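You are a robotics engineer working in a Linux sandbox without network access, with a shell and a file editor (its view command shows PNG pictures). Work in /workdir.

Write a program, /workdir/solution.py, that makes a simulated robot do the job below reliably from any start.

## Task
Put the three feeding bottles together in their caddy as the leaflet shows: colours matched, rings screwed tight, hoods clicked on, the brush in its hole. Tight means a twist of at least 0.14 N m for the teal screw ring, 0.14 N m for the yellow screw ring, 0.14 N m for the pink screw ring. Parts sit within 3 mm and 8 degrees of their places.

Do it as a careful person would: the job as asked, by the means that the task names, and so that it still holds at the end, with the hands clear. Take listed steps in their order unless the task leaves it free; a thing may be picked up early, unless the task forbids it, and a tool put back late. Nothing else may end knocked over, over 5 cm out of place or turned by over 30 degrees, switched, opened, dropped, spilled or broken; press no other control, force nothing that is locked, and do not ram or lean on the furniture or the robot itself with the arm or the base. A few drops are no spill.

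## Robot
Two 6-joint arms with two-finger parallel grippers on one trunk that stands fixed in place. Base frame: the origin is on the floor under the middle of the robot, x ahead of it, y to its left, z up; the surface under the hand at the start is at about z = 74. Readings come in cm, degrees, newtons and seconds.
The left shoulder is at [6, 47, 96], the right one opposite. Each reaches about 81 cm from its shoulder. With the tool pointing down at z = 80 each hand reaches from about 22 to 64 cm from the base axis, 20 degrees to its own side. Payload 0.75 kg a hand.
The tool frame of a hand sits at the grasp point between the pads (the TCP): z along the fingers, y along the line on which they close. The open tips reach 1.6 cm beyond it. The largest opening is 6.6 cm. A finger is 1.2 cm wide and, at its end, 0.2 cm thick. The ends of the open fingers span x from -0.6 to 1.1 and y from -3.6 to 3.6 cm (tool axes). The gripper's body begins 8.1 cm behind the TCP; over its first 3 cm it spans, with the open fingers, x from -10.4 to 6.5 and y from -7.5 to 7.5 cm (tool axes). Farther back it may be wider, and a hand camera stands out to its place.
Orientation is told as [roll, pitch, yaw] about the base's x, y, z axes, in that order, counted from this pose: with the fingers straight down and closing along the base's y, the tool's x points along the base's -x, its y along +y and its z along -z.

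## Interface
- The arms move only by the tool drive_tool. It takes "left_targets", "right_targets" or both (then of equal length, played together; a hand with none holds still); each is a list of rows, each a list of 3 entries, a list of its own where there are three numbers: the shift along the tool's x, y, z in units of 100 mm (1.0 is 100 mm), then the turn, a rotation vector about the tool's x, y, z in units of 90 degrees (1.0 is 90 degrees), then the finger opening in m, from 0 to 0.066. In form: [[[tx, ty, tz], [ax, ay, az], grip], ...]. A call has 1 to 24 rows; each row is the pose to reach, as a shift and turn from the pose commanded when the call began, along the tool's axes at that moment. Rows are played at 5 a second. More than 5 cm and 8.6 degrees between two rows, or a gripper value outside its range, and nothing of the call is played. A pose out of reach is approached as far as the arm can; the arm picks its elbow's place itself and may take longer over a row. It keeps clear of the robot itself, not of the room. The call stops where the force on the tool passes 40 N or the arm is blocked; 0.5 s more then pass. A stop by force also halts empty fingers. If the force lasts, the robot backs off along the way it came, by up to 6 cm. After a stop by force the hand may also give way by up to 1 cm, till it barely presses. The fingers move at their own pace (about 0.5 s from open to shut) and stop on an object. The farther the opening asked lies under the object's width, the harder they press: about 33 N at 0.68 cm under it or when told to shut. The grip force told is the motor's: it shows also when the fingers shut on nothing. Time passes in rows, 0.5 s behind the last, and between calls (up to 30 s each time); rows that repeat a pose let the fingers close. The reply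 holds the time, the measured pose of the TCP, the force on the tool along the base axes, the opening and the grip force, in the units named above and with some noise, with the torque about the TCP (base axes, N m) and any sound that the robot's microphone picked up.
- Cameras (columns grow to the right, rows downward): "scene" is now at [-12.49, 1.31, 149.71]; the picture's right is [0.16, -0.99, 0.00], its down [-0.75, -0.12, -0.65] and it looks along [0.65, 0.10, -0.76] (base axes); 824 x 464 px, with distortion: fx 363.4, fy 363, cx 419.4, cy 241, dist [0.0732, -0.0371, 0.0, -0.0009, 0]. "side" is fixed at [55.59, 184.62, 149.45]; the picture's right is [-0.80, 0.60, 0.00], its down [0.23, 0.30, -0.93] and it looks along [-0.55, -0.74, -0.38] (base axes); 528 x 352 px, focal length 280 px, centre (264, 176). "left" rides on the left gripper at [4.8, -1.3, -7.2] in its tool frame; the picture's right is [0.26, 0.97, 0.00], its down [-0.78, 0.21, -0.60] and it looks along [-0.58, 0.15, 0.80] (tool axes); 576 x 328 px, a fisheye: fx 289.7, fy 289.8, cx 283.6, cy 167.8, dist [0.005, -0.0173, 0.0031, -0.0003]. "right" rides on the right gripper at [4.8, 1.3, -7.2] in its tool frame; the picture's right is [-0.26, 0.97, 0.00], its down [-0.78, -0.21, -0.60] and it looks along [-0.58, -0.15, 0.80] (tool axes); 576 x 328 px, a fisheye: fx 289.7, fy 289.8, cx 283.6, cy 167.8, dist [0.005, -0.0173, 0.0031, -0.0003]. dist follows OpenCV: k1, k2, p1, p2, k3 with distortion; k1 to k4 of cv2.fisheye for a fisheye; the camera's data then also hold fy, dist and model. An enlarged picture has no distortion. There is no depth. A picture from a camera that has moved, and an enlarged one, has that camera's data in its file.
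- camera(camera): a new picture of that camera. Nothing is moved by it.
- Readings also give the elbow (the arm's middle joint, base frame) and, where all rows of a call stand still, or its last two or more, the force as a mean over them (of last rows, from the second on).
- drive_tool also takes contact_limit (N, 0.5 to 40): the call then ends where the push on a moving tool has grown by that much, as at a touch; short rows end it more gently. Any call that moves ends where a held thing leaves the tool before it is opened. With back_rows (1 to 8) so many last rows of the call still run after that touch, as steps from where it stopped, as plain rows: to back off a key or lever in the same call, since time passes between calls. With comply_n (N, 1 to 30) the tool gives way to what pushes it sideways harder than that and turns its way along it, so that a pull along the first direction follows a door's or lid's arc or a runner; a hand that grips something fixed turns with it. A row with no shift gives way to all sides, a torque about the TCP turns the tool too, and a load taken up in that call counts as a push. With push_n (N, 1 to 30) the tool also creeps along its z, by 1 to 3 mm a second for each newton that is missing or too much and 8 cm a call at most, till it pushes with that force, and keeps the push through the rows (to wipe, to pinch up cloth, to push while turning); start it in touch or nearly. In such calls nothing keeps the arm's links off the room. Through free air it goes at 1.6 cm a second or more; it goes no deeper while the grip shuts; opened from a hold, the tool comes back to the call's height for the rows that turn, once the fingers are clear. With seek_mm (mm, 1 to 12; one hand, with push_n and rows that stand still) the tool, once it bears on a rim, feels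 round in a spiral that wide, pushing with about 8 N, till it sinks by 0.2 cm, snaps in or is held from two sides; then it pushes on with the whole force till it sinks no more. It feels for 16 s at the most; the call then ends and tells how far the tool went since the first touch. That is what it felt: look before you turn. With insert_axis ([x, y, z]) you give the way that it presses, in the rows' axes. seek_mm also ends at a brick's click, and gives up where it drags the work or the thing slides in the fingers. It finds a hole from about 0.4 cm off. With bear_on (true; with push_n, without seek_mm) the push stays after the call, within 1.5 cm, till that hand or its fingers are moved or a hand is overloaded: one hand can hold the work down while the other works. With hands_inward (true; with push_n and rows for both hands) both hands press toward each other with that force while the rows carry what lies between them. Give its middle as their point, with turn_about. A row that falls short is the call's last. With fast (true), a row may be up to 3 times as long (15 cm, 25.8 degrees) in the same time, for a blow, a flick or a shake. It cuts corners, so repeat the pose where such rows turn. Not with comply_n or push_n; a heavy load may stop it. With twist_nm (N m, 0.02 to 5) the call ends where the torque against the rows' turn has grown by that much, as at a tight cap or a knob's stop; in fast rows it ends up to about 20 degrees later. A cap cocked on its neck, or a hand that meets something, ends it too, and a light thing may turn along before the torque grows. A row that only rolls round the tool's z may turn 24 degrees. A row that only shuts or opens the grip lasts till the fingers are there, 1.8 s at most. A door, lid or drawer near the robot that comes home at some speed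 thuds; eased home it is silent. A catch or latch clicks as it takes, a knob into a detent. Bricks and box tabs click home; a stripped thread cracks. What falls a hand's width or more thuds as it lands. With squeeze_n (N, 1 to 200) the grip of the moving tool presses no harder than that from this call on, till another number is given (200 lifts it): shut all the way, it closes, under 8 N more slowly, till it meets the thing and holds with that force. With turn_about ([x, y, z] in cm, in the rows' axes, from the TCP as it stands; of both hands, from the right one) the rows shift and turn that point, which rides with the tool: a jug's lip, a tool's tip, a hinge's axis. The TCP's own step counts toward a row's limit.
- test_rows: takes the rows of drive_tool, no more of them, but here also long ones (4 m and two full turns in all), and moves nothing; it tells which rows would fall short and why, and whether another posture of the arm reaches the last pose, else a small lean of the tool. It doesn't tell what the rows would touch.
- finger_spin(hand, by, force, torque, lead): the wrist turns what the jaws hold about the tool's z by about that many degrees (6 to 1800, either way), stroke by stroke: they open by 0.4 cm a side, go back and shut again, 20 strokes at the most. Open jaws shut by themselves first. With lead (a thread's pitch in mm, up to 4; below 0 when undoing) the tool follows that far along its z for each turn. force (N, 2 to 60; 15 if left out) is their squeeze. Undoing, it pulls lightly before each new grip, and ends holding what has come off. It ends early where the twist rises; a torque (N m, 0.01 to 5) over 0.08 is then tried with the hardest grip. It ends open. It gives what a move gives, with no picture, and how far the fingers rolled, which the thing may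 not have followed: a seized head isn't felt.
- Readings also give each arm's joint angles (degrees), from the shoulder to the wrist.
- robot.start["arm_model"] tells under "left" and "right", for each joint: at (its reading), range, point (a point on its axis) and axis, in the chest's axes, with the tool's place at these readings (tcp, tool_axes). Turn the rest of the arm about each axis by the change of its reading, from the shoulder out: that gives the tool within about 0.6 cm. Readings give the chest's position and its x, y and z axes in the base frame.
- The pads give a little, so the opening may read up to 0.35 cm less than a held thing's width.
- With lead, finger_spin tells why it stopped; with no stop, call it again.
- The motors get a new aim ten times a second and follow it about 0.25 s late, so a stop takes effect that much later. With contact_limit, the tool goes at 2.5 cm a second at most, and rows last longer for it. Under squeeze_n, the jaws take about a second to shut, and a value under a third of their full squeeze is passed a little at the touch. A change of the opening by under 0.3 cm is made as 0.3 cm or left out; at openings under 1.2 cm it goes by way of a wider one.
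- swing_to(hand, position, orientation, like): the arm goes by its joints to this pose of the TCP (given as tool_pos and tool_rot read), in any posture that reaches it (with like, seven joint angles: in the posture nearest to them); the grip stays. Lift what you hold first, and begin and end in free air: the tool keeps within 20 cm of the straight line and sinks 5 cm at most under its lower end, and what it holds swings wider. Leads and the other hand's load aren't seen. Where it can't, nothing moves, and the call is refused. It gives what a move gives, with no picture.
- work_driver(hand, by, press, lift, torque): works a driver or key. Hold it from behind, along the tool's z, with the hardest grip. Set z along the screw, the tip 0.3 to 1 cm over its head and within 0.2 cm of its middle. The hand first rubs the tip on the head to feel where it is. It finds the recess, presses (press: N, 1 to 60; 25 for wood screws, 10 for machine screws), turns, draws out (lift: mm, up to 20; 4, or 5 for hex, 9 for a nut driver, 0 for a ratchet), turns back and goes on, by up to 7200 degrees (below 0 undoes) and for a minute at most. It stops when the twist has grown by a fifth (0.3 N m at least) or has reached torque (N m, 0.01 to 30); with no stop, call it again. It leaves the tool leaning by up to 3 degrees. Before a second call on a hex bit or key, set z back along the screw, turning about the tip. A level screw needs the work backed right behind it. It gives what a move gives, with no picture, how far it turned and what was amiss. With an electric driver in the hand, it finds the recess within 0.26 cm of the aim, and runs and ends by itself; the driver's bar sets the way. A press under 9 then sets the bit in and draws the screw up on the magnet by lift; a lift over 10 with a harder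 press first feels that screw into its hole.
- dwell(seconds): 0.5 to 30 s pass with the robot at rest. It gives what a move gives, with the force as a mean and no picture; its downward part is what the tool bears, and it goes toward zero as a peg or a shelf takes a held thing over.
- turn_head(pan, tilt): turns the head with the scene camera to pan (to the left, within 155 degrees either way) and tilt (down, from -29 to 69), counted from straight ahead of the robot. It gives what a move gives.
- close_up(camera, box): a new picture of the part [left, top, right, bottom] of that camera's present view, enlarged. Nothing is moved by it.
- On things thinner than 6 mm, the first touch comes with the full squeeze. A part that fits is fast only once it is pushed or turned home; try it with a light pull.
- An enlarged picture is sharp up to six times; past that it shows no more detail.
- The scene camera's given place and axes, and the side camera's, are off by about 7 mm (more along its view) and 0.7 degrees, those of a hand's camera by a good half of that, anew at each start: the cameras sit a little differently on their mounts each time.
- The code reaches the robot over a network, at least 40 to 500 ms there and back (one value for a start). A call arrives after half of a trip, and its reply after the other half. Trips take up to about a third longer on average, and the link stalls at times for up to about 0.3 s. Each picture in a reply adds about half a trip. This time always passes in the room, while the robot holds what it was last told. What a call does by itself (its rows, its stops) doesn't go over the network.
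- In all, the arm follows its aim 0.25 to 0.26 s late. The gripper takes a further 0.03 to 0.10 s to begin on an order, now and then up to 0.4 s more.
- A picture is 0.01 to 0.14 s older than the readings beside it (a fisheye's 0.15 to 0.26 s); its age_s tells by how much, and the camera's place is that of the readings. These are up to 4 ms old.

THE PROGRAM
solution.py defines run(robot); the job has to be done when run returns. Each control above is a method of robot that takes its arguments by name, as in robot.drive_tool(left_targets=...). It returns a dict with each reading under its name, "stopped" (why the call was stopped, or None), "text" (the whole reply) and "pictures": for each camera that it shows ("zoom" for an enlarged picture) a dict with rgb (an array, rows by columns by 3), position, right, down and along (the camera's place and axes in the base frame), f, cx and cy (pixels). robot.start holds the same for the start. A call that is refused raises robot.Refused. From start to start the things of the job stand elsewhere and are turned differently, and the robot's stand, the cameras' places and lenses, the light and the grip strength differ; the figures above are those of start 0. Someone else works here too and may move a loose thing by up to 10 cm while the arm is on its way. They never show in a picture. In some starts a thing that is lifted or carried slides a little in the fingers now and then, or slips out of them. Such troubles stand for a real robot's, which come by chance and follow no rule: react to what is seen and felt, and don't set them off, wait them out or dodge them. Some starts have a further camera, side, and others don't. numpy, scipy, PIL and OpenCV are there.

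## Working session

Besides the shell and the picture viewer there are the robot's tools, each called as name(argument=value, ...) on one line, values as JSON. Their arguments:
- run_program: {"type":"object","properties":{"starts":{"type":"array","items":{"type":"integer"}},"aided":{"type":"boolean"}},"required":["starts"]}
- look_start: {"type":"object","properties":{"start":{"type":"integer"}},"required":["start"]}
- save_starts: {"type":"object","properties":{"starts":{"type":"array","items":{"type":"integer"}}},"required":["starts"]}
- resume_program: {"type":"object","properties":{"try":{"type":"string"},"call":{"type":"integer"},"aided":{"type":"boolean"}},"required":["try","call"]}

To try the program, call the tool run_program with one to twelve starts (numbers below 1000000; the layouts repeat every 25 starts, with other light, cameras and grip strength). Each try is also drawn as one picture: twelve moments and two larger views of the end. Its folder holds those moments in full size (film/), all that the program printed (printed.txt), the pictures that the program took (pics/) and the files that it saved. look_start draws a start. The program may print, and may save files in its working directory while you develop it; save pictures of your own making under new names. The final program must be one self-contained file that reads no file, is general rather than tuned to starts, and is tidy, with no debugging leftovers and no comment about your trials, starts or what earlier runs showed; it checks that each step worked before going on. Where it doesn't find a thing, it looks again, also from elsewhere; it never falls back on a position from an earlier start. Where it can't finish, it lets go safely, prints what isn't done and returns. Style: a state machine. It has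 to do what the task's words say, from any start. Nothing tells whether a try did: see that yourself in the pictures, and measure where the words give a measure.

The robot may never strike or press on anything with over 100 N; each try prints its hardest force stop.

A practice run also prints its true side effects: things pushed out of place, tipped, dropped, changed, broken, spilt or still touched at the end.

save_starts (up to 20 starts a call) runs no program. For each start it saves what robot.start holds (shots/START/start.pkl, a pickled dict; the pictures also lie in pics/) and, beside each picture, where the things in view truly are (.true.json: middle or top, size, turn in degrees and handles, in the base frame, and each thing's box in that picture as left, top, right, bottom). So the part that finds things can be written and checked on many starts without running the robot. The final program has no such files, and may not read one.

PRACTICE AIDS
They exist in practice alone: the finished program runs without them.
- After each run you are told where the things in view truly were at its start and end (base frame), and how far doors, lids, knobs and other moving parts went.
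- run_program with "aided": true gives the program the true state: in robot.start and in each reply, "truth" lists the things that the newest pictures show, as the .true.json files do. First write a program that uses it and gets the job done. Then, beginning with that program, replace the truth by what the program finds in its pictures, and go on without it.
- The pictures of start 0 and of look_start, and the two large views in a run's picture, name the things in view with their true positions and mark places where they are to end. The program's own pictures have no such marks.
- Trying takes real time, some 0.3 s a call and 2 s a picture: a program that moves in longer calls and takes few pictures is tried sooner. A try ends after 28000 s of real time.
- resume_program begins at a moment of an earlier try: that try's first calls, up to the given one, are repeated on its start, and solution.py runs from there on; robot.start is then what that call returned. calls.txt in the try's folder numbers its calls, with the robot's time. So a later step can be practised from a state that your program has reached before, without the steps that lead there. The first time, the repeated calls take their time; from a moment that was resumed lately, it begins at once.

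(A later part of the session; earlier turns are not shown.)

```bash
cd /workdir && cat src/f_plan.py; cat src/x_dev.py
```

```text
# ---------------------------------------------------------------- planning

def hand_balls(arm, opening):
    """Balls (x, y, z, radius) in tool axes that fill the hand; those of its body include a margin."""
    balls = []
    for z in (1.47, 1.0, 0.35, -0.6, -1.9, -3.6):
        back, inner, front, outer = finger_section(z)
        radius = (outer - inner) / 2
        balls += [[x, side * (opening / 2 + inner + radius), z, radius]
                  for x in np.linspace(back + radius, front - radius, 3) for side in (1, -1)]
    balls += [[x, side * (opening / 2 + 1.6), -6.3, 1.8] for x in (-1.6, 0.6) for side in (1, -1)]
    balls += [[x, y, -9.2, 2.0] for x in (-2.3, 1.3) for y in np.linspace(-6.3, 6.3, 7)]
    balls += [[5.1, -1.3 * arm.side, -7.5, 2.3], [3.8, -1.3 * arm.side, -10, 2.3]]
    balls += [[x, 0, -11.4, 3.4] for x in (-9.7, -7, -4)] + [[0, 0, z, 4.2] for z in (-13, -16.5, -20)]
    return np.array(balls)


class Hold:
    """A way to hold a part. The fingers close across its axis; slant is their angle from that axis.

    Their tips reach past the axis by depth. Where they come from the part's top they stay above its
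    height low, from its bottom under high; with low equal to high they aim at that height."""

    def __init__(self, slant, roll, low, high, depth, width, play, cost, seats):
        axes = pointing(0, slant, roll)
        reach = depth * math.cos(math.radians(slant)) + 0.65 * math.sin(math.radians(slant)) * np.sign(90.1 - slant)
        self.height = (low if slant <= 90 else high) + reach * (low != high)
        self.tool = pose(axes, self.height * UP - axes @ [0.2, 0, 1.6 - depth])
        self.slant, self.roll, self.width, self.cost, self.seats = slant, roll, width, cost, seats
        self.opening = min(width + play, FULL_OPENING)


def holds_on(low, high, depth, width, slants, best, cost=0.0, seats=(0, 180), play=1.8):
    return [Hold(slant, roll, low, high, depth, width, play, cost + abs(slant - best) / 25 + roll / 180,
                 roll in seats and slant < 80) for slant in slants for roll in (0, 180)]


def tight_holds(heights, width, slants, depth=0.5):
    return [hold for height in heights
            for hold in holds_on(height, height, depth, width, range(*slants, 5), 90, 3.0, (), 1.0)]


STEEP = (0, 15, 25, 35, 45, 55, 65)
HOLDS = {
    "bottle": (holds_on(4.9, 8.0, 1.5, 5.4, (25, 35, 45, 55, 65, 75, 90, 105, 120, 135), 40, seats=[0])
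               + holds_on(2.5, 5.0, 1.2, 5.4, (45, 60, 75, 90, 105, 120, 130, 140), 90, 0.5, ())),
    "vent": (holds_on(6.62, 7.5, 0.7, 2.1, STEEP, 30)
             + holds_on(6.35, 6.35, 0.7, 4.0, (30, 45, 60, 75, 90, 105, 120, 135), 75, 1.0, (), 1.4)
             + holds_on(3.6, 3.6, 0.5, 0.8, (70, 80, 90, 100, 110, 120, 135), 90, 1.5, (), 1.3)),
    "teat": (holds_on(0.7, 1.4, 0.9, TEAT_WIDTH, STEEP, 25)
             + holds_on(2.6, 3.9, 0.7, 1.15, STEEP[1:] + (75, 90, 110), 35, 2.5)),
    "ring": holds_on(0.35, 2.0, 0.9, 5.16, STEEP + (115, 135, 150), 25),
    "hood": holds_on(0.6, 3.0, 1.0, 5.1, STEEP + (115, 135, 150), 25),
    "brush": holds_on(4.0, 6.0, 1.2, 1.2, (35, 45, 55, 65, 75, 90, 110, 130), 45),
}
# Shallower holds for getting a part out of a tight corner.
TIGHT_HOLDS = {
    "bottle": tight_holds((2.0, 4.0, 7.0), 5.4, (30, 150), 0.8),
    "vent": (tight_holds([7.3], 2.1, (20, 70)) + tight_holds([6.35], 4.0, (20, 150))
             + tight_holds((2.5, 3.5, 4.2), 0.8, (55, 145), 0.4)),
    "teat": tight_holds([1.2], TEAT_WIDTH, (0, 70)) + tight_holds([3.3], 1.15, (15, 130)),
    "ring": tight_holds([1.55], 5.16, (0, 180)) + tight_holds([2.55], 4.4, (20, 60), 0.4),
    "hood": tight_holds((1.6, 2.2), 5.1, (0, 180), 0.6),
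    "brush": tight_holds((3.0, 5.0), 1.2, (40, 140)),
}
TURNING_HOLDS = holds_on(0.35, 2.0, 1.1, 5.16, range(0, 75, 10), 0, play=1.0)
PUSHING_HOLDS = holds_on(4.25, 5.0, 0, 0, STEEP, 0, play=0)
STROKE_STEP, STROKE_ROWS = 7.5, 16
STANDOFF, LIFT = 7.0, 3.0
RELAY_RESTS = {"bottle": (0, 90), "vent": (75,), "teat": (0,), "ring": (0,), "hood": (0,), "brush": (88,)}
RELAY_COST = 6.0
WHOLE_BOTTLE = Shape([(0, 0), (2.7, 0), (2.7, 14), (1.7, 15.4), (0, 15.4)])


class Planner:
    """Chooses holds, places to set a part down on its way, and paths."""

    def __init__(self, scene, arms):
        self.scene, self.arms = scene, arms

    def grasp_cost(self, arm, hold, tools, part, place, rise):
        """How awkward it is to take or leave a part at a place from these tool poses; infinite if it cannot be."""
        cost = np.full(len(tools), np.inf)
        able = np.flatnonzero((tools[:, 2, 2] < -0.2) & (arm.ease(tools) > 0))
        if len(able):
            tools, balls = tools[able], hand_balls(arm, hold.opening)
            ease = arm.ease(np.stack([tools, backed(tools, STANDOFF), shifted(tools, rise * UP)])).min(0)
            points = apply(np.stack([backed(tools, d) for d in (0, 1.5, 3.5, 6)]), balls[:, :3])
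            room = (self.scene.clearance(points, [part, "table", "mat"]) - balls[:, 3]).min((0, 2))
            own = (BODIES[part.kind].distance(apply(inverse(place), points)) - balls[:, 3]).min((0, 2))
            ground = (self.scene.height(points[0]) - balls[:, 3]).min(1)
            awkward = (6 * np.maximum(1 - room, 0) ** 2 + 8 * np.maximum(0.25 - ground, 0)
                       + 20 * np.maximum(0.08 - own, 0) + np.maximum(1 - ease, 0)
                       + abs(arm.joints_for(tools)[0][:, 3]) / 80 + 2 * abs(tools[:, 2, 1]))
            cost[able] = np.where((ease > 0) & (np.min([room, ground, own], 0) > -0.3), awkward, np.inf)
        return cost

    def grasps(self, part, place, holds, rise=LIFT, step=10):
        """For each arm and hold, the least cost of a grasp at a place."""
        around = place @ pose(about(2, np.arange(0, 360, step)))
        return np.array([[self.grasp_cost(arm, hold, around @ hold.tool, part, place, rise).min() + hold.cost / 2
                          for hold in holds] for arm in self.arms])

    def grasp(self, arm, hold, part, place, rise=LIFT, near=None):
        """The best tool pose for a hold at a place; with near, one that differs little from that pose."""
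        tools = place @ pose(about(2, np.arange(0, 360, 2.5))) @ hold.tool
        cost = self.grasp_cost(arm, hold, tools, part, place, rise)
        if near is not None:
            cost += norm(turn_of(tools[:, :3, :3] @ near[:3, :3].T)) / 12
        if not np.isfinite(cost.min()):
            raise Setback(f"there is no room for the {arm.name} hand at the {part}")
        return tools[cost.argmin()]

    def widest(self, arm, tool, part, least):
        """The widest opening with which the fingers have as much room round a part as with the least."""
        tools, openings = np.stack([backed(tool, d) for d in (0, 1.5, 3.5)]), np.linspace(FULL_OPENING, least, 5)
        rooms = []
        for opening in openings:
            balls = hand_balls(arm, opening)
            ground = self.scene.height(apply(tool, balls[:, :3])) - balls[:, 3]
            rooms.append([min(self.room(balls, tools, [part, "table", "mat"]).min(), 0.8), min(ground.min(), 0.3)])
        return openings[np.argmax(np.all(np.array(rooms) > np.array(rooms[-1]) - 0.05, 1))]

    def best_hold(self, part, holds):
        """The arm and the hold that serve best at a part where it is."""
        costs = self.grasps(part, part.pose, holds)
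        i, j = np.unravel_index(costs.argmin(), costs.shape)
        return self.arms[i], holds[j]

    def resting_place(self, arm, hold, part):
        """A free place on which a held part can be put down as it is held."""
        places = self.free_places(part, 8)
        costs = [self.grasps(part, place, [hold])[self.arms.index(arm), 0] for place in places]
        return places[np.argmin(costs)] if np.isfinite(min(costs, default=np.inf)) else None

    def stroke(self, ring):
        """The best arm and hold for turning a ring, and the tool poses of its longest clockwise stroke."""
        around = ring.pose @ pose(about(2, -np.arange(0, 360, STROKE_STEP)))
        best, most = None, 0
        for arm, hold in itertools.product(self.arms, TURNING_HOLDS):
            tools = around @ hold.tool
            fine = (self.grasp_cost(arm, hold, tools, ring, ring.pose, -1.5) < 3) & (arm.ease(tools) > 0.5)
            fine &= abs(arm.joints_for(tools)[0][:, 4]) > 25
            runs = np.cumprod([np.roll(fine, -k) for k in range(STROKE_ROWS + 1)], 0).sum(0)
            firsts = np.flatnonzero(runs == runs.max())
            merit = STROKE_STEP * (runs.max() - 1) - hold.slant - hold.roll / 9
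            if runs.max() > 4 and (best is None or merit > most):
                best, most = (arm, hold, np.roll(tools, -firsts[len(firsts) // 2], 0)[:runs.max()]), merit
        if best is None:
            raise Setback(f"there is no room to turn the {ring}")
        return best

    def openings(self, part):
        """The holds that come into question for a part as it lies, and their costs for each arm."""
        holds = HOLDS[part.kind]
        costs = self.grasps(part, part.pose, holds, step=5)
        if costs.min() > 5:
            tight = self.grasps(part, part.pose, TIGHT_HOLDS[part.kind], step=5)
            best = np.argsort(tight.min(0))[:10]
            holds, costs = holds + [TIGHT_HOLDS[part.kind][k] for k in best], np.c_[costs, tight[:, best]]
        return holds, costs

    def free_places(self, part, count=5):
        """Poses in which a part can be set down with room round it."""
        scene = self.scene
        spots = np.array([scene.spot(x, y) for x in np.arange(-17, 2, 2.0) for y in np.arange(-32, 29, 2.0)])
        room = scene.clearance(spots + UP, [part, "table", "mat"], 8.0)
        merit = room - 0.04 * norm((spots - [40, 0, 0])[:, :2])
        places = []
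        for _ in range(count):
            best = np.argmax(merit)
            merit[norm(spots - spots[best]) < 9] = -np.inf
            for tilt in RELAY_RESTS[part.kind]:
                for azimuth in range(0, 360, 30) if tilt else [0]:
                    place = resting(part.kind, spots[best], tilt, azimuth)
                    skin = apply(place, SKINS[part.kind])
                    if (scene.clearance(skin, [part, "table", "mat"]).min() > 1.0
                            and scene.local(skin)[:, 0].min() > MAT_LOW[0]):
                        places.append(place)
        return places

    def walled_in(self, part, seats):
        """Whether the bottles, once they stand at their seats, would be in the way of taking a part."""
        posts, now = self.scene.posts, self.openings(part)[1].min()
        self.scene.posts = posts + [(WHOLE_BOTTLE, seat) for seat in seats]
        later = self.openings(part)[1].min()
        self.scene.posts = posts
        return later > now + 2

    def first_move(self, part, seat, rise, shunned, aside=False):
        """The first move of the cheapest way to a seat: (arm, hold, place to put the part), or None.

        shunned lists the arms and holds that have failed. With aside, that move only sets the part down in the open."""
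        holds, start = self.openings(part)
        start += [[shunned.count((arm, hold)) * 3 for hold in holds] for arm in self.arms]
        places = [seat]
        costs = [self.grasps(part, seat, holds, rise) + [0 if hold.seats else np.inf for hold in holds]]
        if aside or (start + costs[0]).min() > RELAY_COST + 2:
            places += self.free_places(part)
            costs += [self.grasps(part, place, holds) for place in places[1:]]
        costs = np.array(costs)
        steps = (costs[:, None] + costs[None]).min((2, 3)) + RELAY_COST
        onward = np.r_[0, np.full(len(places) - 1, np.inf)]
        for _ in range(3):
            onward = np.minimum(onward, (steps + onward).min(1))
        total = start + costs + onward[:, None, None]
        total[0] += np.inf if aside else 0
        k, i, j = np.unravel_index(total.argmin(), total.shape)
        return (self.arms[i], holds[j], places[k]) if np.isfinite(total.min()) else None

    # -- paths and places to look from

    def room(self, balls, tools, without=()):
        """How near balls that ride with the tool come to anything, for each tool pose."""
        return (self.scene.clearance(apply(tools, balls[:, :3]), without) - balls[:, 3]).min(-1)

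    def route(self, arm, goal, balls, without=()):
        """Joint angles to pass on the way to a goal. The arm rears up at the shoulder as far as it needs to."""
        start, end = arm.q, arm.joints_for(goal)[0]
        ends = self.room(balls, arm.tool_at(np.array([start, end])), without)
        rear = np.array([0, -1.0, 0, 0, 0, 0])
        best, most = None, -np.inf
        for first, last in sorted(itertools.product((0, 5, 11, 18, 27, 38, 50), repeat=2), key=sum):
            corners = [start] + [start + first * rear] * (first > 0) + [end + last * rear] * (last > 0) + [end]
            tools = arm.tool_at(np.vstack([np.linspace(a, b, int(abs(b - a).max() / 2.5) + 2)
                                           for a, b in zip(corners, corners[1:])]))
            away = norm(tools[:, None, :3, 3] - tools[[0, -1], :3, 3])
            wanted = np.minimum((np.minimum(ends, 1.0) - 0.3 + 0.15 * away).min(1), 1.5)
            spare = (self.room(balls, tools, without) - wanted).min()
            if spare > most:
                best, most = corners[1:], spare
            if spare > 0:
                break
        return best

    def viewpoints(self, arm, target, distances, balls, rolls=(0,), without=()):
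        """Tool poses with room round them that look at a target, and the camera's places there."""
        tools = np.vstack([looking_at(arm, target, distance, np.arange(-180, 180, 10), tilt, roll)
                           for distance in distances for tilt in range(0, 70, 10) for roll in rolls])
        tools = tools[(arm.ease(tools) > 0.3) & (abs(arm.joints_for(tools)[0][:, 3]) < 70)]
        tools = tools[self.room(balls, tools, without) > 1.5]
        return tools, (tools @ arm.camera_mount())[:, :3, 3]

    def lookouts(self, arm, tool, balls, target, without=()):
        """Tool poses much like one, with room round them, that have a target somewhere in their picture."""
        sights = unit([[x, y, 1] for x in (-0.45, 0, 0.45) for y in (-0.7, -0.35, 0, 0.35, 0.7)])
        targets = apply(arm.mount, np.vstack([distance * sights for distance in (19, 26)]))
        tools = np.vstack([pose(axes, target - targets @ axes.T)
                           for axes in tool[:3, :3] @ about(1, np.array([-30, -15, 0, 15, 30]))])
        tools = tools[(arm.ease(tools) > 0.3) & (tools[:, 2, 2] < -0.2)]
        return tools[self.room(balls, tools, without) > 1.2] if len(tools) else tools

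    def overview(self, arm, target, distance, swing, slope=0.6):
        """A tool pose that looks down on a target from the arm's side of it, swung round it by an angle."""
        for farther in (0, -6, 6, 14, 24):
            tools, eyes = self.viewpoints(arm, target, [distance + farther], hand_balls(arm, arm.gap))
            if len(tools):
                outward = about(2, swing) @ unit((target - arm.shoulder) * [1, 1, 0])
                return tools[np.argmin(angle(target - eyes, slope * outward - UP))]
        raise Setback(f"the {arm.name} hand finds no place to look from")


import pickle, time, traceback, base64, zlib, copy
np.set_printoptions(linewidth=200, suppress=True, precision=2)
CAP = globals().get("CAP", 2500)
class Tap:
    def __init__(s, robot, first=0): s._r, s.n, s.start, s.t, s.log, s.truth = robot, first, robot.start, 0, [], {}
    def __getattr__(s, name):
        f = getattr(s._r, name)
        if name == 'Refused': return f
        def call(**kw):
            s.n += 1
            if s.t > CAP: raise KeyboardInterrupt('time cap')
            r = f(**kw)
            s.t = r.get('time', s.t)
            s.log.append((s.n, name, {k: (v if not k.endswith('targets') else len(v)) for k, v in kw.items()}, {k: v for k, v in r.items() if k not in ('pictures',)}))
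            return r
        return call
DEV = dict(views={}, snaps=[], notes=[])
_vi = View.__init__
def _view_init(self, arm, picture):
    _vi(self, arm, picture); self.number = arm.robot.n
    DEV['views'][self.number] = dict(hand=arm.name, q=self.q, gap=self.gap, lens=self.lens, cal=arm.calibration.copy(), white=arm.white.copy())
View.__init__ = _view_init
def note(*a):
    DEV['notes'].append(f"[{TAP.n} {TAP.t:.0f}s] " + ' '.join(str(x) for x in a))
class Pk(pickle.Pickler):
    def persistent_id(s, o):
        if isinstance(o, Tap): return ('robot',)
        if isinstance(o, Shape):
            for k, v in globals().items():
                if v is o: return ('global', k)
        if isinstance(o, Hold):
            for k, v in HOLDS.items():
                if o in v: return ('hold', k, v.index(o))
        if isinstance(o, type) and o.__name__ in ('Job', 'Arm', 'Scene', 'Planner', 'Part', 'View', 'Hold') : return ('global', o.__name__)
        if isinstance(o, np.ndarray) and o.size > 50000: return ('none',)
class Uk(pickle.Unpickler):
    def persistent_load(s, p):
        return {'robot': lambda: TAP, 'global': lambda: globals()[p[1]], 'hold': lambda: HOLDS[p[1]][p[2]], 'none': lambda: None}[p[0]]()
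View.__getstate__ = lambda s: {k: v for k, v in s.__dict__.items() if k in ('arm', 'lens', 'q', 'gap', 'number', 'tool', 'camera', 'eye')}
Arm.__getstate__ = lambda s: {k: (v if k != 'reply' else None) for k, v in s.__dict__.items()}
import io
def snap(job, name):
    b = io.BytesIO(); Pk(b).dump(job); DEV['snaps'].append((TAP.n, TAP.t, name, zlib.compress(b.getvalue())))
def unsnap(b): return Uk(io.BytesIO(zlib.decompress(b))).load()
def dev_save():
    st = dict(TAP.start); st['pictures'] = {h: dict(st['pictures'][h], rgb=np.zeros((328, 576, 0))) for h in HANDS}
    pickle.dump(dict(DEV, start=st, log=TAP.log), open('log.pkl', 'wb'))
    open('notes.txt', 'w').write('\n'.join(DEV['notes']) + '\n')
def _watch(name):
    f = getattr(Job, name)
    def g(self):
        snap(self, name); note('STATE', name, getattr(self, 'part', '') or '')
        try: return f(self)
        except (Setback, TAP.Refused) as e: note('SETBACK', e); raise
    g.__name__ = name
    setattr(Job, name, g)
import inspect
for _n, _f in list(vars(Job).items()):
    if inspect.isfunction(_f) and _f.__code__.co_argcount == 1 and _n not in ('run',) and _f.__code__.co_firstlineno >= Job.begin.__code__.co_firstlineno * 0 and _n in STATES: _watch(_n)
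def run(robot):
    global TAP
    TAP = Tap(robot, RESUME[0] if RESUME else 0); t0 = time.process_time()
    if RESUME:
        TAP.start = dict(robot.start); TAP.start.update(RESUME[3])
        job = unsnap(RESUME[2]); job.begin = getattr(job, RESUME[1])
        for a in job.arms: a.reply = robot.start
        for p in job.scene.parts:
            pass
        job.views = []
    else: job = Job(TAP)
    try: job.run()
    except BaseException: print(traceback.format_exc()[-1500:])
    finally:
        job.__dict__.pop('begin', None); snap(job, 'end'); dev_save(); print(f'calls {TAP.n} time {TAP.t:.0f} cpu {time.process_time() - t0:.0f} views {len(DEV["views"])}')
_send = Arm.send
def _logged(self, aims, opening=None, **o):
    r = _send(self, aims, opening, **o)
    DEV.setdefault('aims', []).append((TAP.n, self.name, np.array(aims[-1]), self.q.copy(), r))
    return r
Arm.send = _logged
```

```bash
cd /workdir && cat src/d_parts.py
```

```text
# ---------------------------------------------------------------- the parts

class Shape:
    """A solid of revolution about z, given by its outline of (radius, height) points."""

    STEP, FLOOR = 0.05, -8.0

    def __init__(self, outline):
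        self.outline = a = np.array(outline, float)
        self.width = a[:, 0].max()
        self.centre = np.array([0, 0, (a[:, 1].min() + a[:, 1].max()) / 2])
        self.radius = norm(a - self.centre[1:]).max()
        grid = np.stack(np.meshgrid(np.arange(0, 11, self.STEP), np.arange(self.FLOOR, 20, self.STEP)), -1)
        least, inside = np.full(grid.shape[:2], np.inf), np.zeros(grid.shape[:2], bool)
        for p, q in zip(a, np.roll(a, -1, 0)):
            if p[0] > 0 or q[0] > 0:
                share = np.clip((grid - p) @ (q - p) / ((q - p) @ (q - p)), 0, 1)
                least = np.minimum(least, norm(grid - p - share[..., None] * (q - p)))
            if p[1] != q[1]:
                share = (grid[..., 1] + 1e-6 - p[1]) / (q[1] - p[1])
                inside ^= (share >= 0) & (share < 1) & (grid[..., 0] < p[0] + share * (q[0] - p[0]))
        self.table = np.where(inside, -least, least).astype(np.float32)

    def distance(self, points):
        """Signed distance of points in the shape's own axes."""
        at = [(points[..., 2] - self.FLOOR) / self.STEP, np.hypot(points[..., 0], points[..., 1]) / self.STEP]
        return map_coordinates(self.table, at, order=1, mode="nearest", prefilter=False)

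    def graze(self, eyes, rays, step=0.16):
        """How near each ray passes (below zero: through it), where, and the normal there; in own axes."""
        eyes = np.broadcast_to(eyes, rays.shape)
        depth = np.sum((self.centre - eyes) * rays, -1)
        rows = np.arange(len(rays))
        for offsets in (np.arange(-self.radius, self.radius + step, step), np.linspace(-step, step, 9)):
            depths = depth[:, None] + offsets
            d = self.distance(eyes[:, None] + depths[..., None] * rays[:, None])
            depth = depths[rows, d.argmin(1)]
        touch = eyes + depth[:, None] * rays
        across = unit(np.cross(rays, [0.31, 0.52, 0.79]))
        normal = sum(way * (self.distance(touch + 0.03 * way) - self.distance(touch - 0.03 * way))[:, None] / 0.06
                     for way in (across, np.cross(rays, across)))
        return d.min(1), touch, normal

    def skin(self, spacing):
        """Points spread over the surface."""
        points = []
        for p, q in zip(self.outline, self.outline[1:]):
            for r, z in np.linspace(p, q, int(norm(q - p) / spacing) + 1, endpoint=False):
                count = int(2 * math.pi * r / spacing) + 1
                points.append(about(2, np.arange(count) * 360 / count)[:, :, 0] * r + [0, 0, z])
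        return np.vstack(points)


class Sleeve:
    """The coloured cup round a bottle's foot. Only its outside shows; the clear wall bleaches the rest."""

    width, low, high = 2.725, 0.05, 4.62
    centre = np.array([0, 0, (low + high) / 2])
    radius = math.hypot(width, (high - low) / 2)

    def graze(self, eyes, rays, step=None):
        eyes = np.broadcast_to(eyes, rays.shape)
        level = np.maximum(norm(rays[:, :2]), 1e-3)
        nearest = eyes - rays * (np.sum(eyes[:, :2] * rays[:, :2], 1) / level ** 2)[:, None]
        aside = norm(nearest[:, :2])
        chord = rays * (np.sqrt(np.maximum(self.width ** 2 - aside ** 2, 0)) / level)[:, None]
        entry, leaving = nearest - chord, nearest + chord
        by_bottom = (eyes[:, 2] < self.low) & (entry[:, 2] < self.centre[2])
        entry = np.where(by_bottom[:, None], leaving, entry)
        entry[by_bottom, 2] = np.minimum(entry[by_bottom, 2], self.centre[2] - 0.01)
        outward = unit(entry * [1, 1, 0])
        rim = unit(np.cross(rays, np.cross(UP, outward)))
        rim = rim * np.sign(rim[:, 2:] * (entry[:, 2:] - self.centre[2]))
        end = np.where(entry[:, 2] > self.centre[2], self.high, self.low)
        over = (entry[:, 2] - end) * rim[:, 2]
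        at_rim = (over > aside - self.width)[:, None]
        return (np.maximum(over, aside - self.width),
                np.where(at_rim, self.width * outward + end[:, None] * UP, nearest),
                np.where(at_rim, rim, unit(nearest * [1, 1, 0])))


OUTLINES = {
    "bottle": [(0, 0), (2.5, 0), (2.7, 0.2), (2.7, 8.2), (2.1, 9.3), (2.1, 10.8), (1.7, 10.8), (1.7, 9.2),
               (2.4, 8.0), (2.4, 0.3), (0, 0.3)],
    "vent": [(0, 0), (0.3, 0), (0.4, 0.12), (0.4, 5.4), (1.45, 5.4), (1.65, 5.7), (1.65, 6.2), (2.0, 6.2),
             (2.0, 6.5), (1.06, 6.5), (1.06, 7.28), (0.9, 7.5), (0, 7.5)],
    "teat": [(0, 0), (2.02, 0), (2.02, 0.3), (1.5, 0.33), (1.515, 1.4), (1.43, 1.66), (0.66, 2.48), (0.55, 2.69),
             (0.52, 3.17), (0.6, 3.57), (0.57, 3.75), (0.3, 4.02), (0, 4.02)],
    "ring": [(2.15, 0), (2.52, 0), (2.585, 0.08), (2.59, 1.88), (2.51, 2.02), (2.21, 2.02), (2.21, 2.62),
             (2.13, 2.71), (1.545, 2.72), (1.55, 2.3), (2.0, 2.3), (2.15, 1.9)],
    "hood": [(0, 0), (2.5, 0), (2.565, 0.04), (2.565, 2.96), (2.1, 3.86), (1.88, 4.13), (1.64, 4.24), (0, 4.24)],
    "brush": [(0, 0), (0.45, 0), (0.6, 0.2), (0.6, 6.6), (0.3, 7.5), (0.15, 8.2), (1.0, 8.3), (1.0, 10.2),
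              (0.4, 11.8), (0, 11.8)],
}
BODIES = {kind: Shape(outline) for kind, outline in OUTLINES.items()}
SOLID_BOTTLE = Shape(OUTLINES["bottle"][:6] + [(0, 10.8)])
PAINTED = dict(BODIES, bottle=Sleeve(), brush=Shape(OUTLINES["brush"][:5] + [(0, 7.5)]))
OPAQUE = dict(PAINTED, ring=Shape([(0, 0)] + OUTLINES["ring"][1:8] + [(0, 2.72)]))
RING_MOUTH = OUTLINES["ring"][8]
TEAT_WIDTH = 2.96
PAINTS = {"bottle": COLOURS, "vent": ["purple"] * 3, "teat": ["tan"] * 3, "ring": COLOURS, "hood": COLOURS,
          "brush": ["orange"]}
SKINS = {kind: shape.skin(0.6) for kind, shape in BODIES.items()}
# The ways in which a part can rest on a level top: the angle of its axis from the vertical.
RESTS = {"bottle": (0, 90), "vent": (75, 0), "teat": (0, 113), "ring": (0, 180, 90), "hood": (0, 180, 90),
         "brush": (0, 88)}


def resting(kind, place, tilt, azimuth=0.0):
    """The pose of a part that rests with its middle over a place on a level top."""
    axes = about(2, azimuth) @ about(1, tilt)
    middle = axes @ BODIES[kind].centre
    return pose(axes, np.asarray(place) - [middle[0], middle[1], (SKINS[kind] @ axes[2]).min()])


def fit_shape(shape, start, eyes, rays, scales, spread=(3, 3, 3, 30, 30, 30)):
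    """Move a shape till the rays graze it; spread tells how far it may lie from its start.

    All outlines may lie a pixel or so too far in or out. Gives the pose and the share of the rays that fit."""
    middle = pose(position=shape.centre)
    first = at = start @ middle
    stiffness = np.diag(np.r_[spread, 0.001] ** -2)
    for scale in scales:
        axes = at[:3, :3]
        own_eyes, own_rays = (eyes - at[:3, 3]) @ axes + shape.centre, rays @ axes
        miss, touch, normal = shape.graze(own_eyes, own_rays, max(0.12, min(scale, 0.3)))
        slope = np.c_[normal @ axes.T, np.radians(np.cross(touch - shape.centre, normal)) @ axes.T,
                      norm(touch - own_eyes)]
        weight = 60 / len(rays) / scale ** 2 / (1 + (miss / scale) ** 2) ** 2
        drift = np.r_[at[:3, 3] - first[:3, 3], turn_of(axes @ first[:3, :3].T), 0]
        at = nudged(at, np.linalg.solve(slope.T @ (weight[:, None] * slope) + stiffness,
                                        slope.T @ (weight * miss) - stiffness @ drift)[:6])
    return at @ inverse(middle), np.mean(1 / (1 + (miss / scale) ** 2))


def edge_rays(views, masks, centre, radius, most):
    """Eyes and rays of the masks' outlines that pass near a point."""
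    eyes, rays = [np.zeros((0, 3))], [np.zeros((0, 3))]
    for view, mask in zip(views, masks):
        found = view.rays(view.outline(mask))
        found = found[(norm(np.cross(centre - view.eye, found)) < radius) & (found @ (centre - view.eye) > 0)]
        rays.append(found[np.random.default_rng(0).permutation(len(found))[:most]])
        eyes.append(np.tile(view.eye, (len(rays[-1]), 1)))
    return np.vstack(eyes), np.vstack(rays)


def middle_of(kind, place):
    return apply(place, PAINTED[kind].centre[None])[0]


def passing(shape, place, eye, rays, within=0.7):
    """For each ray: how near it passes a placed shape, and at what depth."""
    centre = apply(place, shape.centre[None])[0] - eye
    miss, depth = norm(np.cross(centre, rays)) - shape.radius, rays @ centre
    near = (miss < within) & (depth > 0)
    miss[~near] = np.maximum(miss[~near], within)
    if near.any():
        own_eye = (eye - place[:3, 3]) @ place[:3, :3]
        miss[near], touch, _ = shape.graze(own_eye, rays[near] @ place[:3, :3], 0.25)
        depth[near] = norm(touch - own_eye)
    return miss, depth


def refined(kind, place, views, masks, spread, scales=(0.4, 0.25, 0.15, 0.1, 0.07, 0.05, 0.05)):
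    """A part's pose fitted to the outlines near it, and the share of them that fits."""
    shape = PAINTED[kind]
    eyes, rays = edge_rays(views, masks, middle_of(kind, place), shape.radius + 0.3 + 2 * scales[0],
                           60 + 240 // len(views))
    return fit_shape(shape, place, eyes, rays, scales, spread) if len(rays) > 15 else (place, 0.0)


def contour(kind, eye):
    """Points on a part's edges as an eye sees them, their normals, and which are outermost; in own axes."""
    shape = OPAQUE[kind]
    steps = np.linspace(-1.15, 1.15, 56) * (shape.radius + 0.2)
    spots = np.stack(np.meshgrid(steps, steps, [0]), -1).reshape(-1, 3)
    rays = unit(shape.centre + spots @ frame_on(shape.centre - eye).T - eye)
    miss, touch, normals = shape.graze(eye, rays, 0.25)
    near = (miss > 0.02) & (miss < 0.02 + steps[1] - steps[0])
    normals = unit(normals[near])
    points = eye + rays[near] * norm(touch[near] - eye)[:, None] - miss[near, None] * normals
    exact = abs(shape.graze(eye, unit(points - eye))[0]) < 0.015
    points, normals = points[exact], normals[exact]
    if kind == "ring" and eye[2] > RING_MOUTH[1] + 0.12 * norm(eye):
        out = about(2, np.arange(0, 360, 6))[:, :, 0]
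        mouth = RING_MOUTH[0] * out + RING_MOUTH[1] * UP
        inward = unit(np.cross(mouth - eye, np.cross(UP, out)))
        inward *= -np.sign(np.sum(inward * out, 1))[:, None]
        points, normals = np.vstack([points, mouth]), np.vstack([normals, inward])
    return points, normals, np.arange(len(points)) < exact.sum()


def edges_near(view, paint, points, normals, outermost, scale):
    """For points on a contour: how far out the picture shows the edge of a colour, and how surely (0 to 1)."""
    at = view.pixels(points)
    out = 100 * (view.pixels(points + 0.01 * normals) - at)
    width = max(scale * np.median(norm(out)), 1.5)
    offsets = np.arange(-int(2 * width) - 7, int(2 * width) + 8)
    lines = at[:, None] + offsets[:, None] * unit(out)[:, None]
    along = unit(out)[:, None, ::-1] * [1, -1]
    shades = [view.sample(view.smooth, lines + k * along) for k in (-3, -1.5, 0, 1.5, 3)]
    rise = norm(np.gradient(np.mean(shades, 0), axis=1))
    askew = norm(shades[3] + shades[4] - shades[0] - shades[1]) / 6
    sharp = rise - (np.roll(rise, 4, 1) + np.roll(rise, -4, 1)) / 2 - askew
    peaks = (rise >= np.roll(rise, 1, 1)) & (rise > np.roll(rise, -1, 1)) & (abs(offsets) <= offsets[-1] - 6)
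    colour = view.sample(view.tint(paint), lines)
    inner, outer = [(np.roll(colour, 3 * way, 1) + np.roll(colour, 5 * way, 1)) / 2 for way in (1, -1)]
    merit = (peaks * np.clip(sharp / 0.012, 0, 1) * np.clip(inner / 0.2 - 0.3, 0, 1)
             * np.clip(2.2 - 2 * outermost[:, None] * outer / (inner + 0.01), 0.2, 1))
    best = np.argmax(merit * np.exp(-0.5 * (offsets / (1.5 * width)) ** 2), 1)
    return (offsets[0] + peak_of(rise, best)) / norm(out), merit[np.arange(len(at)), best]


def turned_over(kind, place):
    return place @ pose(about(0, 180), 2 * PAINTED[kind].centre)


def right_way_round(kind, place, views):
    """A lying bottle's sleeve looks much alike both ways round; the clear body tells which is right."""
    if kind != "bottle" or abs(place[2, 2]) > 0.7:
        return place
    heights = np.linspace(5.0, 10.6, 28)
    widths = np.interp(heights, [8.2, 9.3], [2.7, 2.05])

    def evidence(bottle):
        steps, line = [], apply(bottle, heights[:, None] * UP)
        for view in views:
            across = unit(np.cross(bottle[:3, 2], line - view.eye))
            for side in (1, -1):
                offsets = side * (widths[:, None] + np.linspace(-0.3, 0.2, 9))
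                pixels = view.pixels(line[:, None] + offsets[..., None] * across[:, None])
                shades = view.sample(view.hsv[2], pixels)[view.shows(~view.blind, pixels).all(1)]
                steps += list(abs(shades[:, 2:] - shades[:, :-2]).max(1))
        return np.percentile(steps, 40) if len(steps) > 10 else 0.012

    return max((place, turned_over(kind, place)), key=evidence)
```

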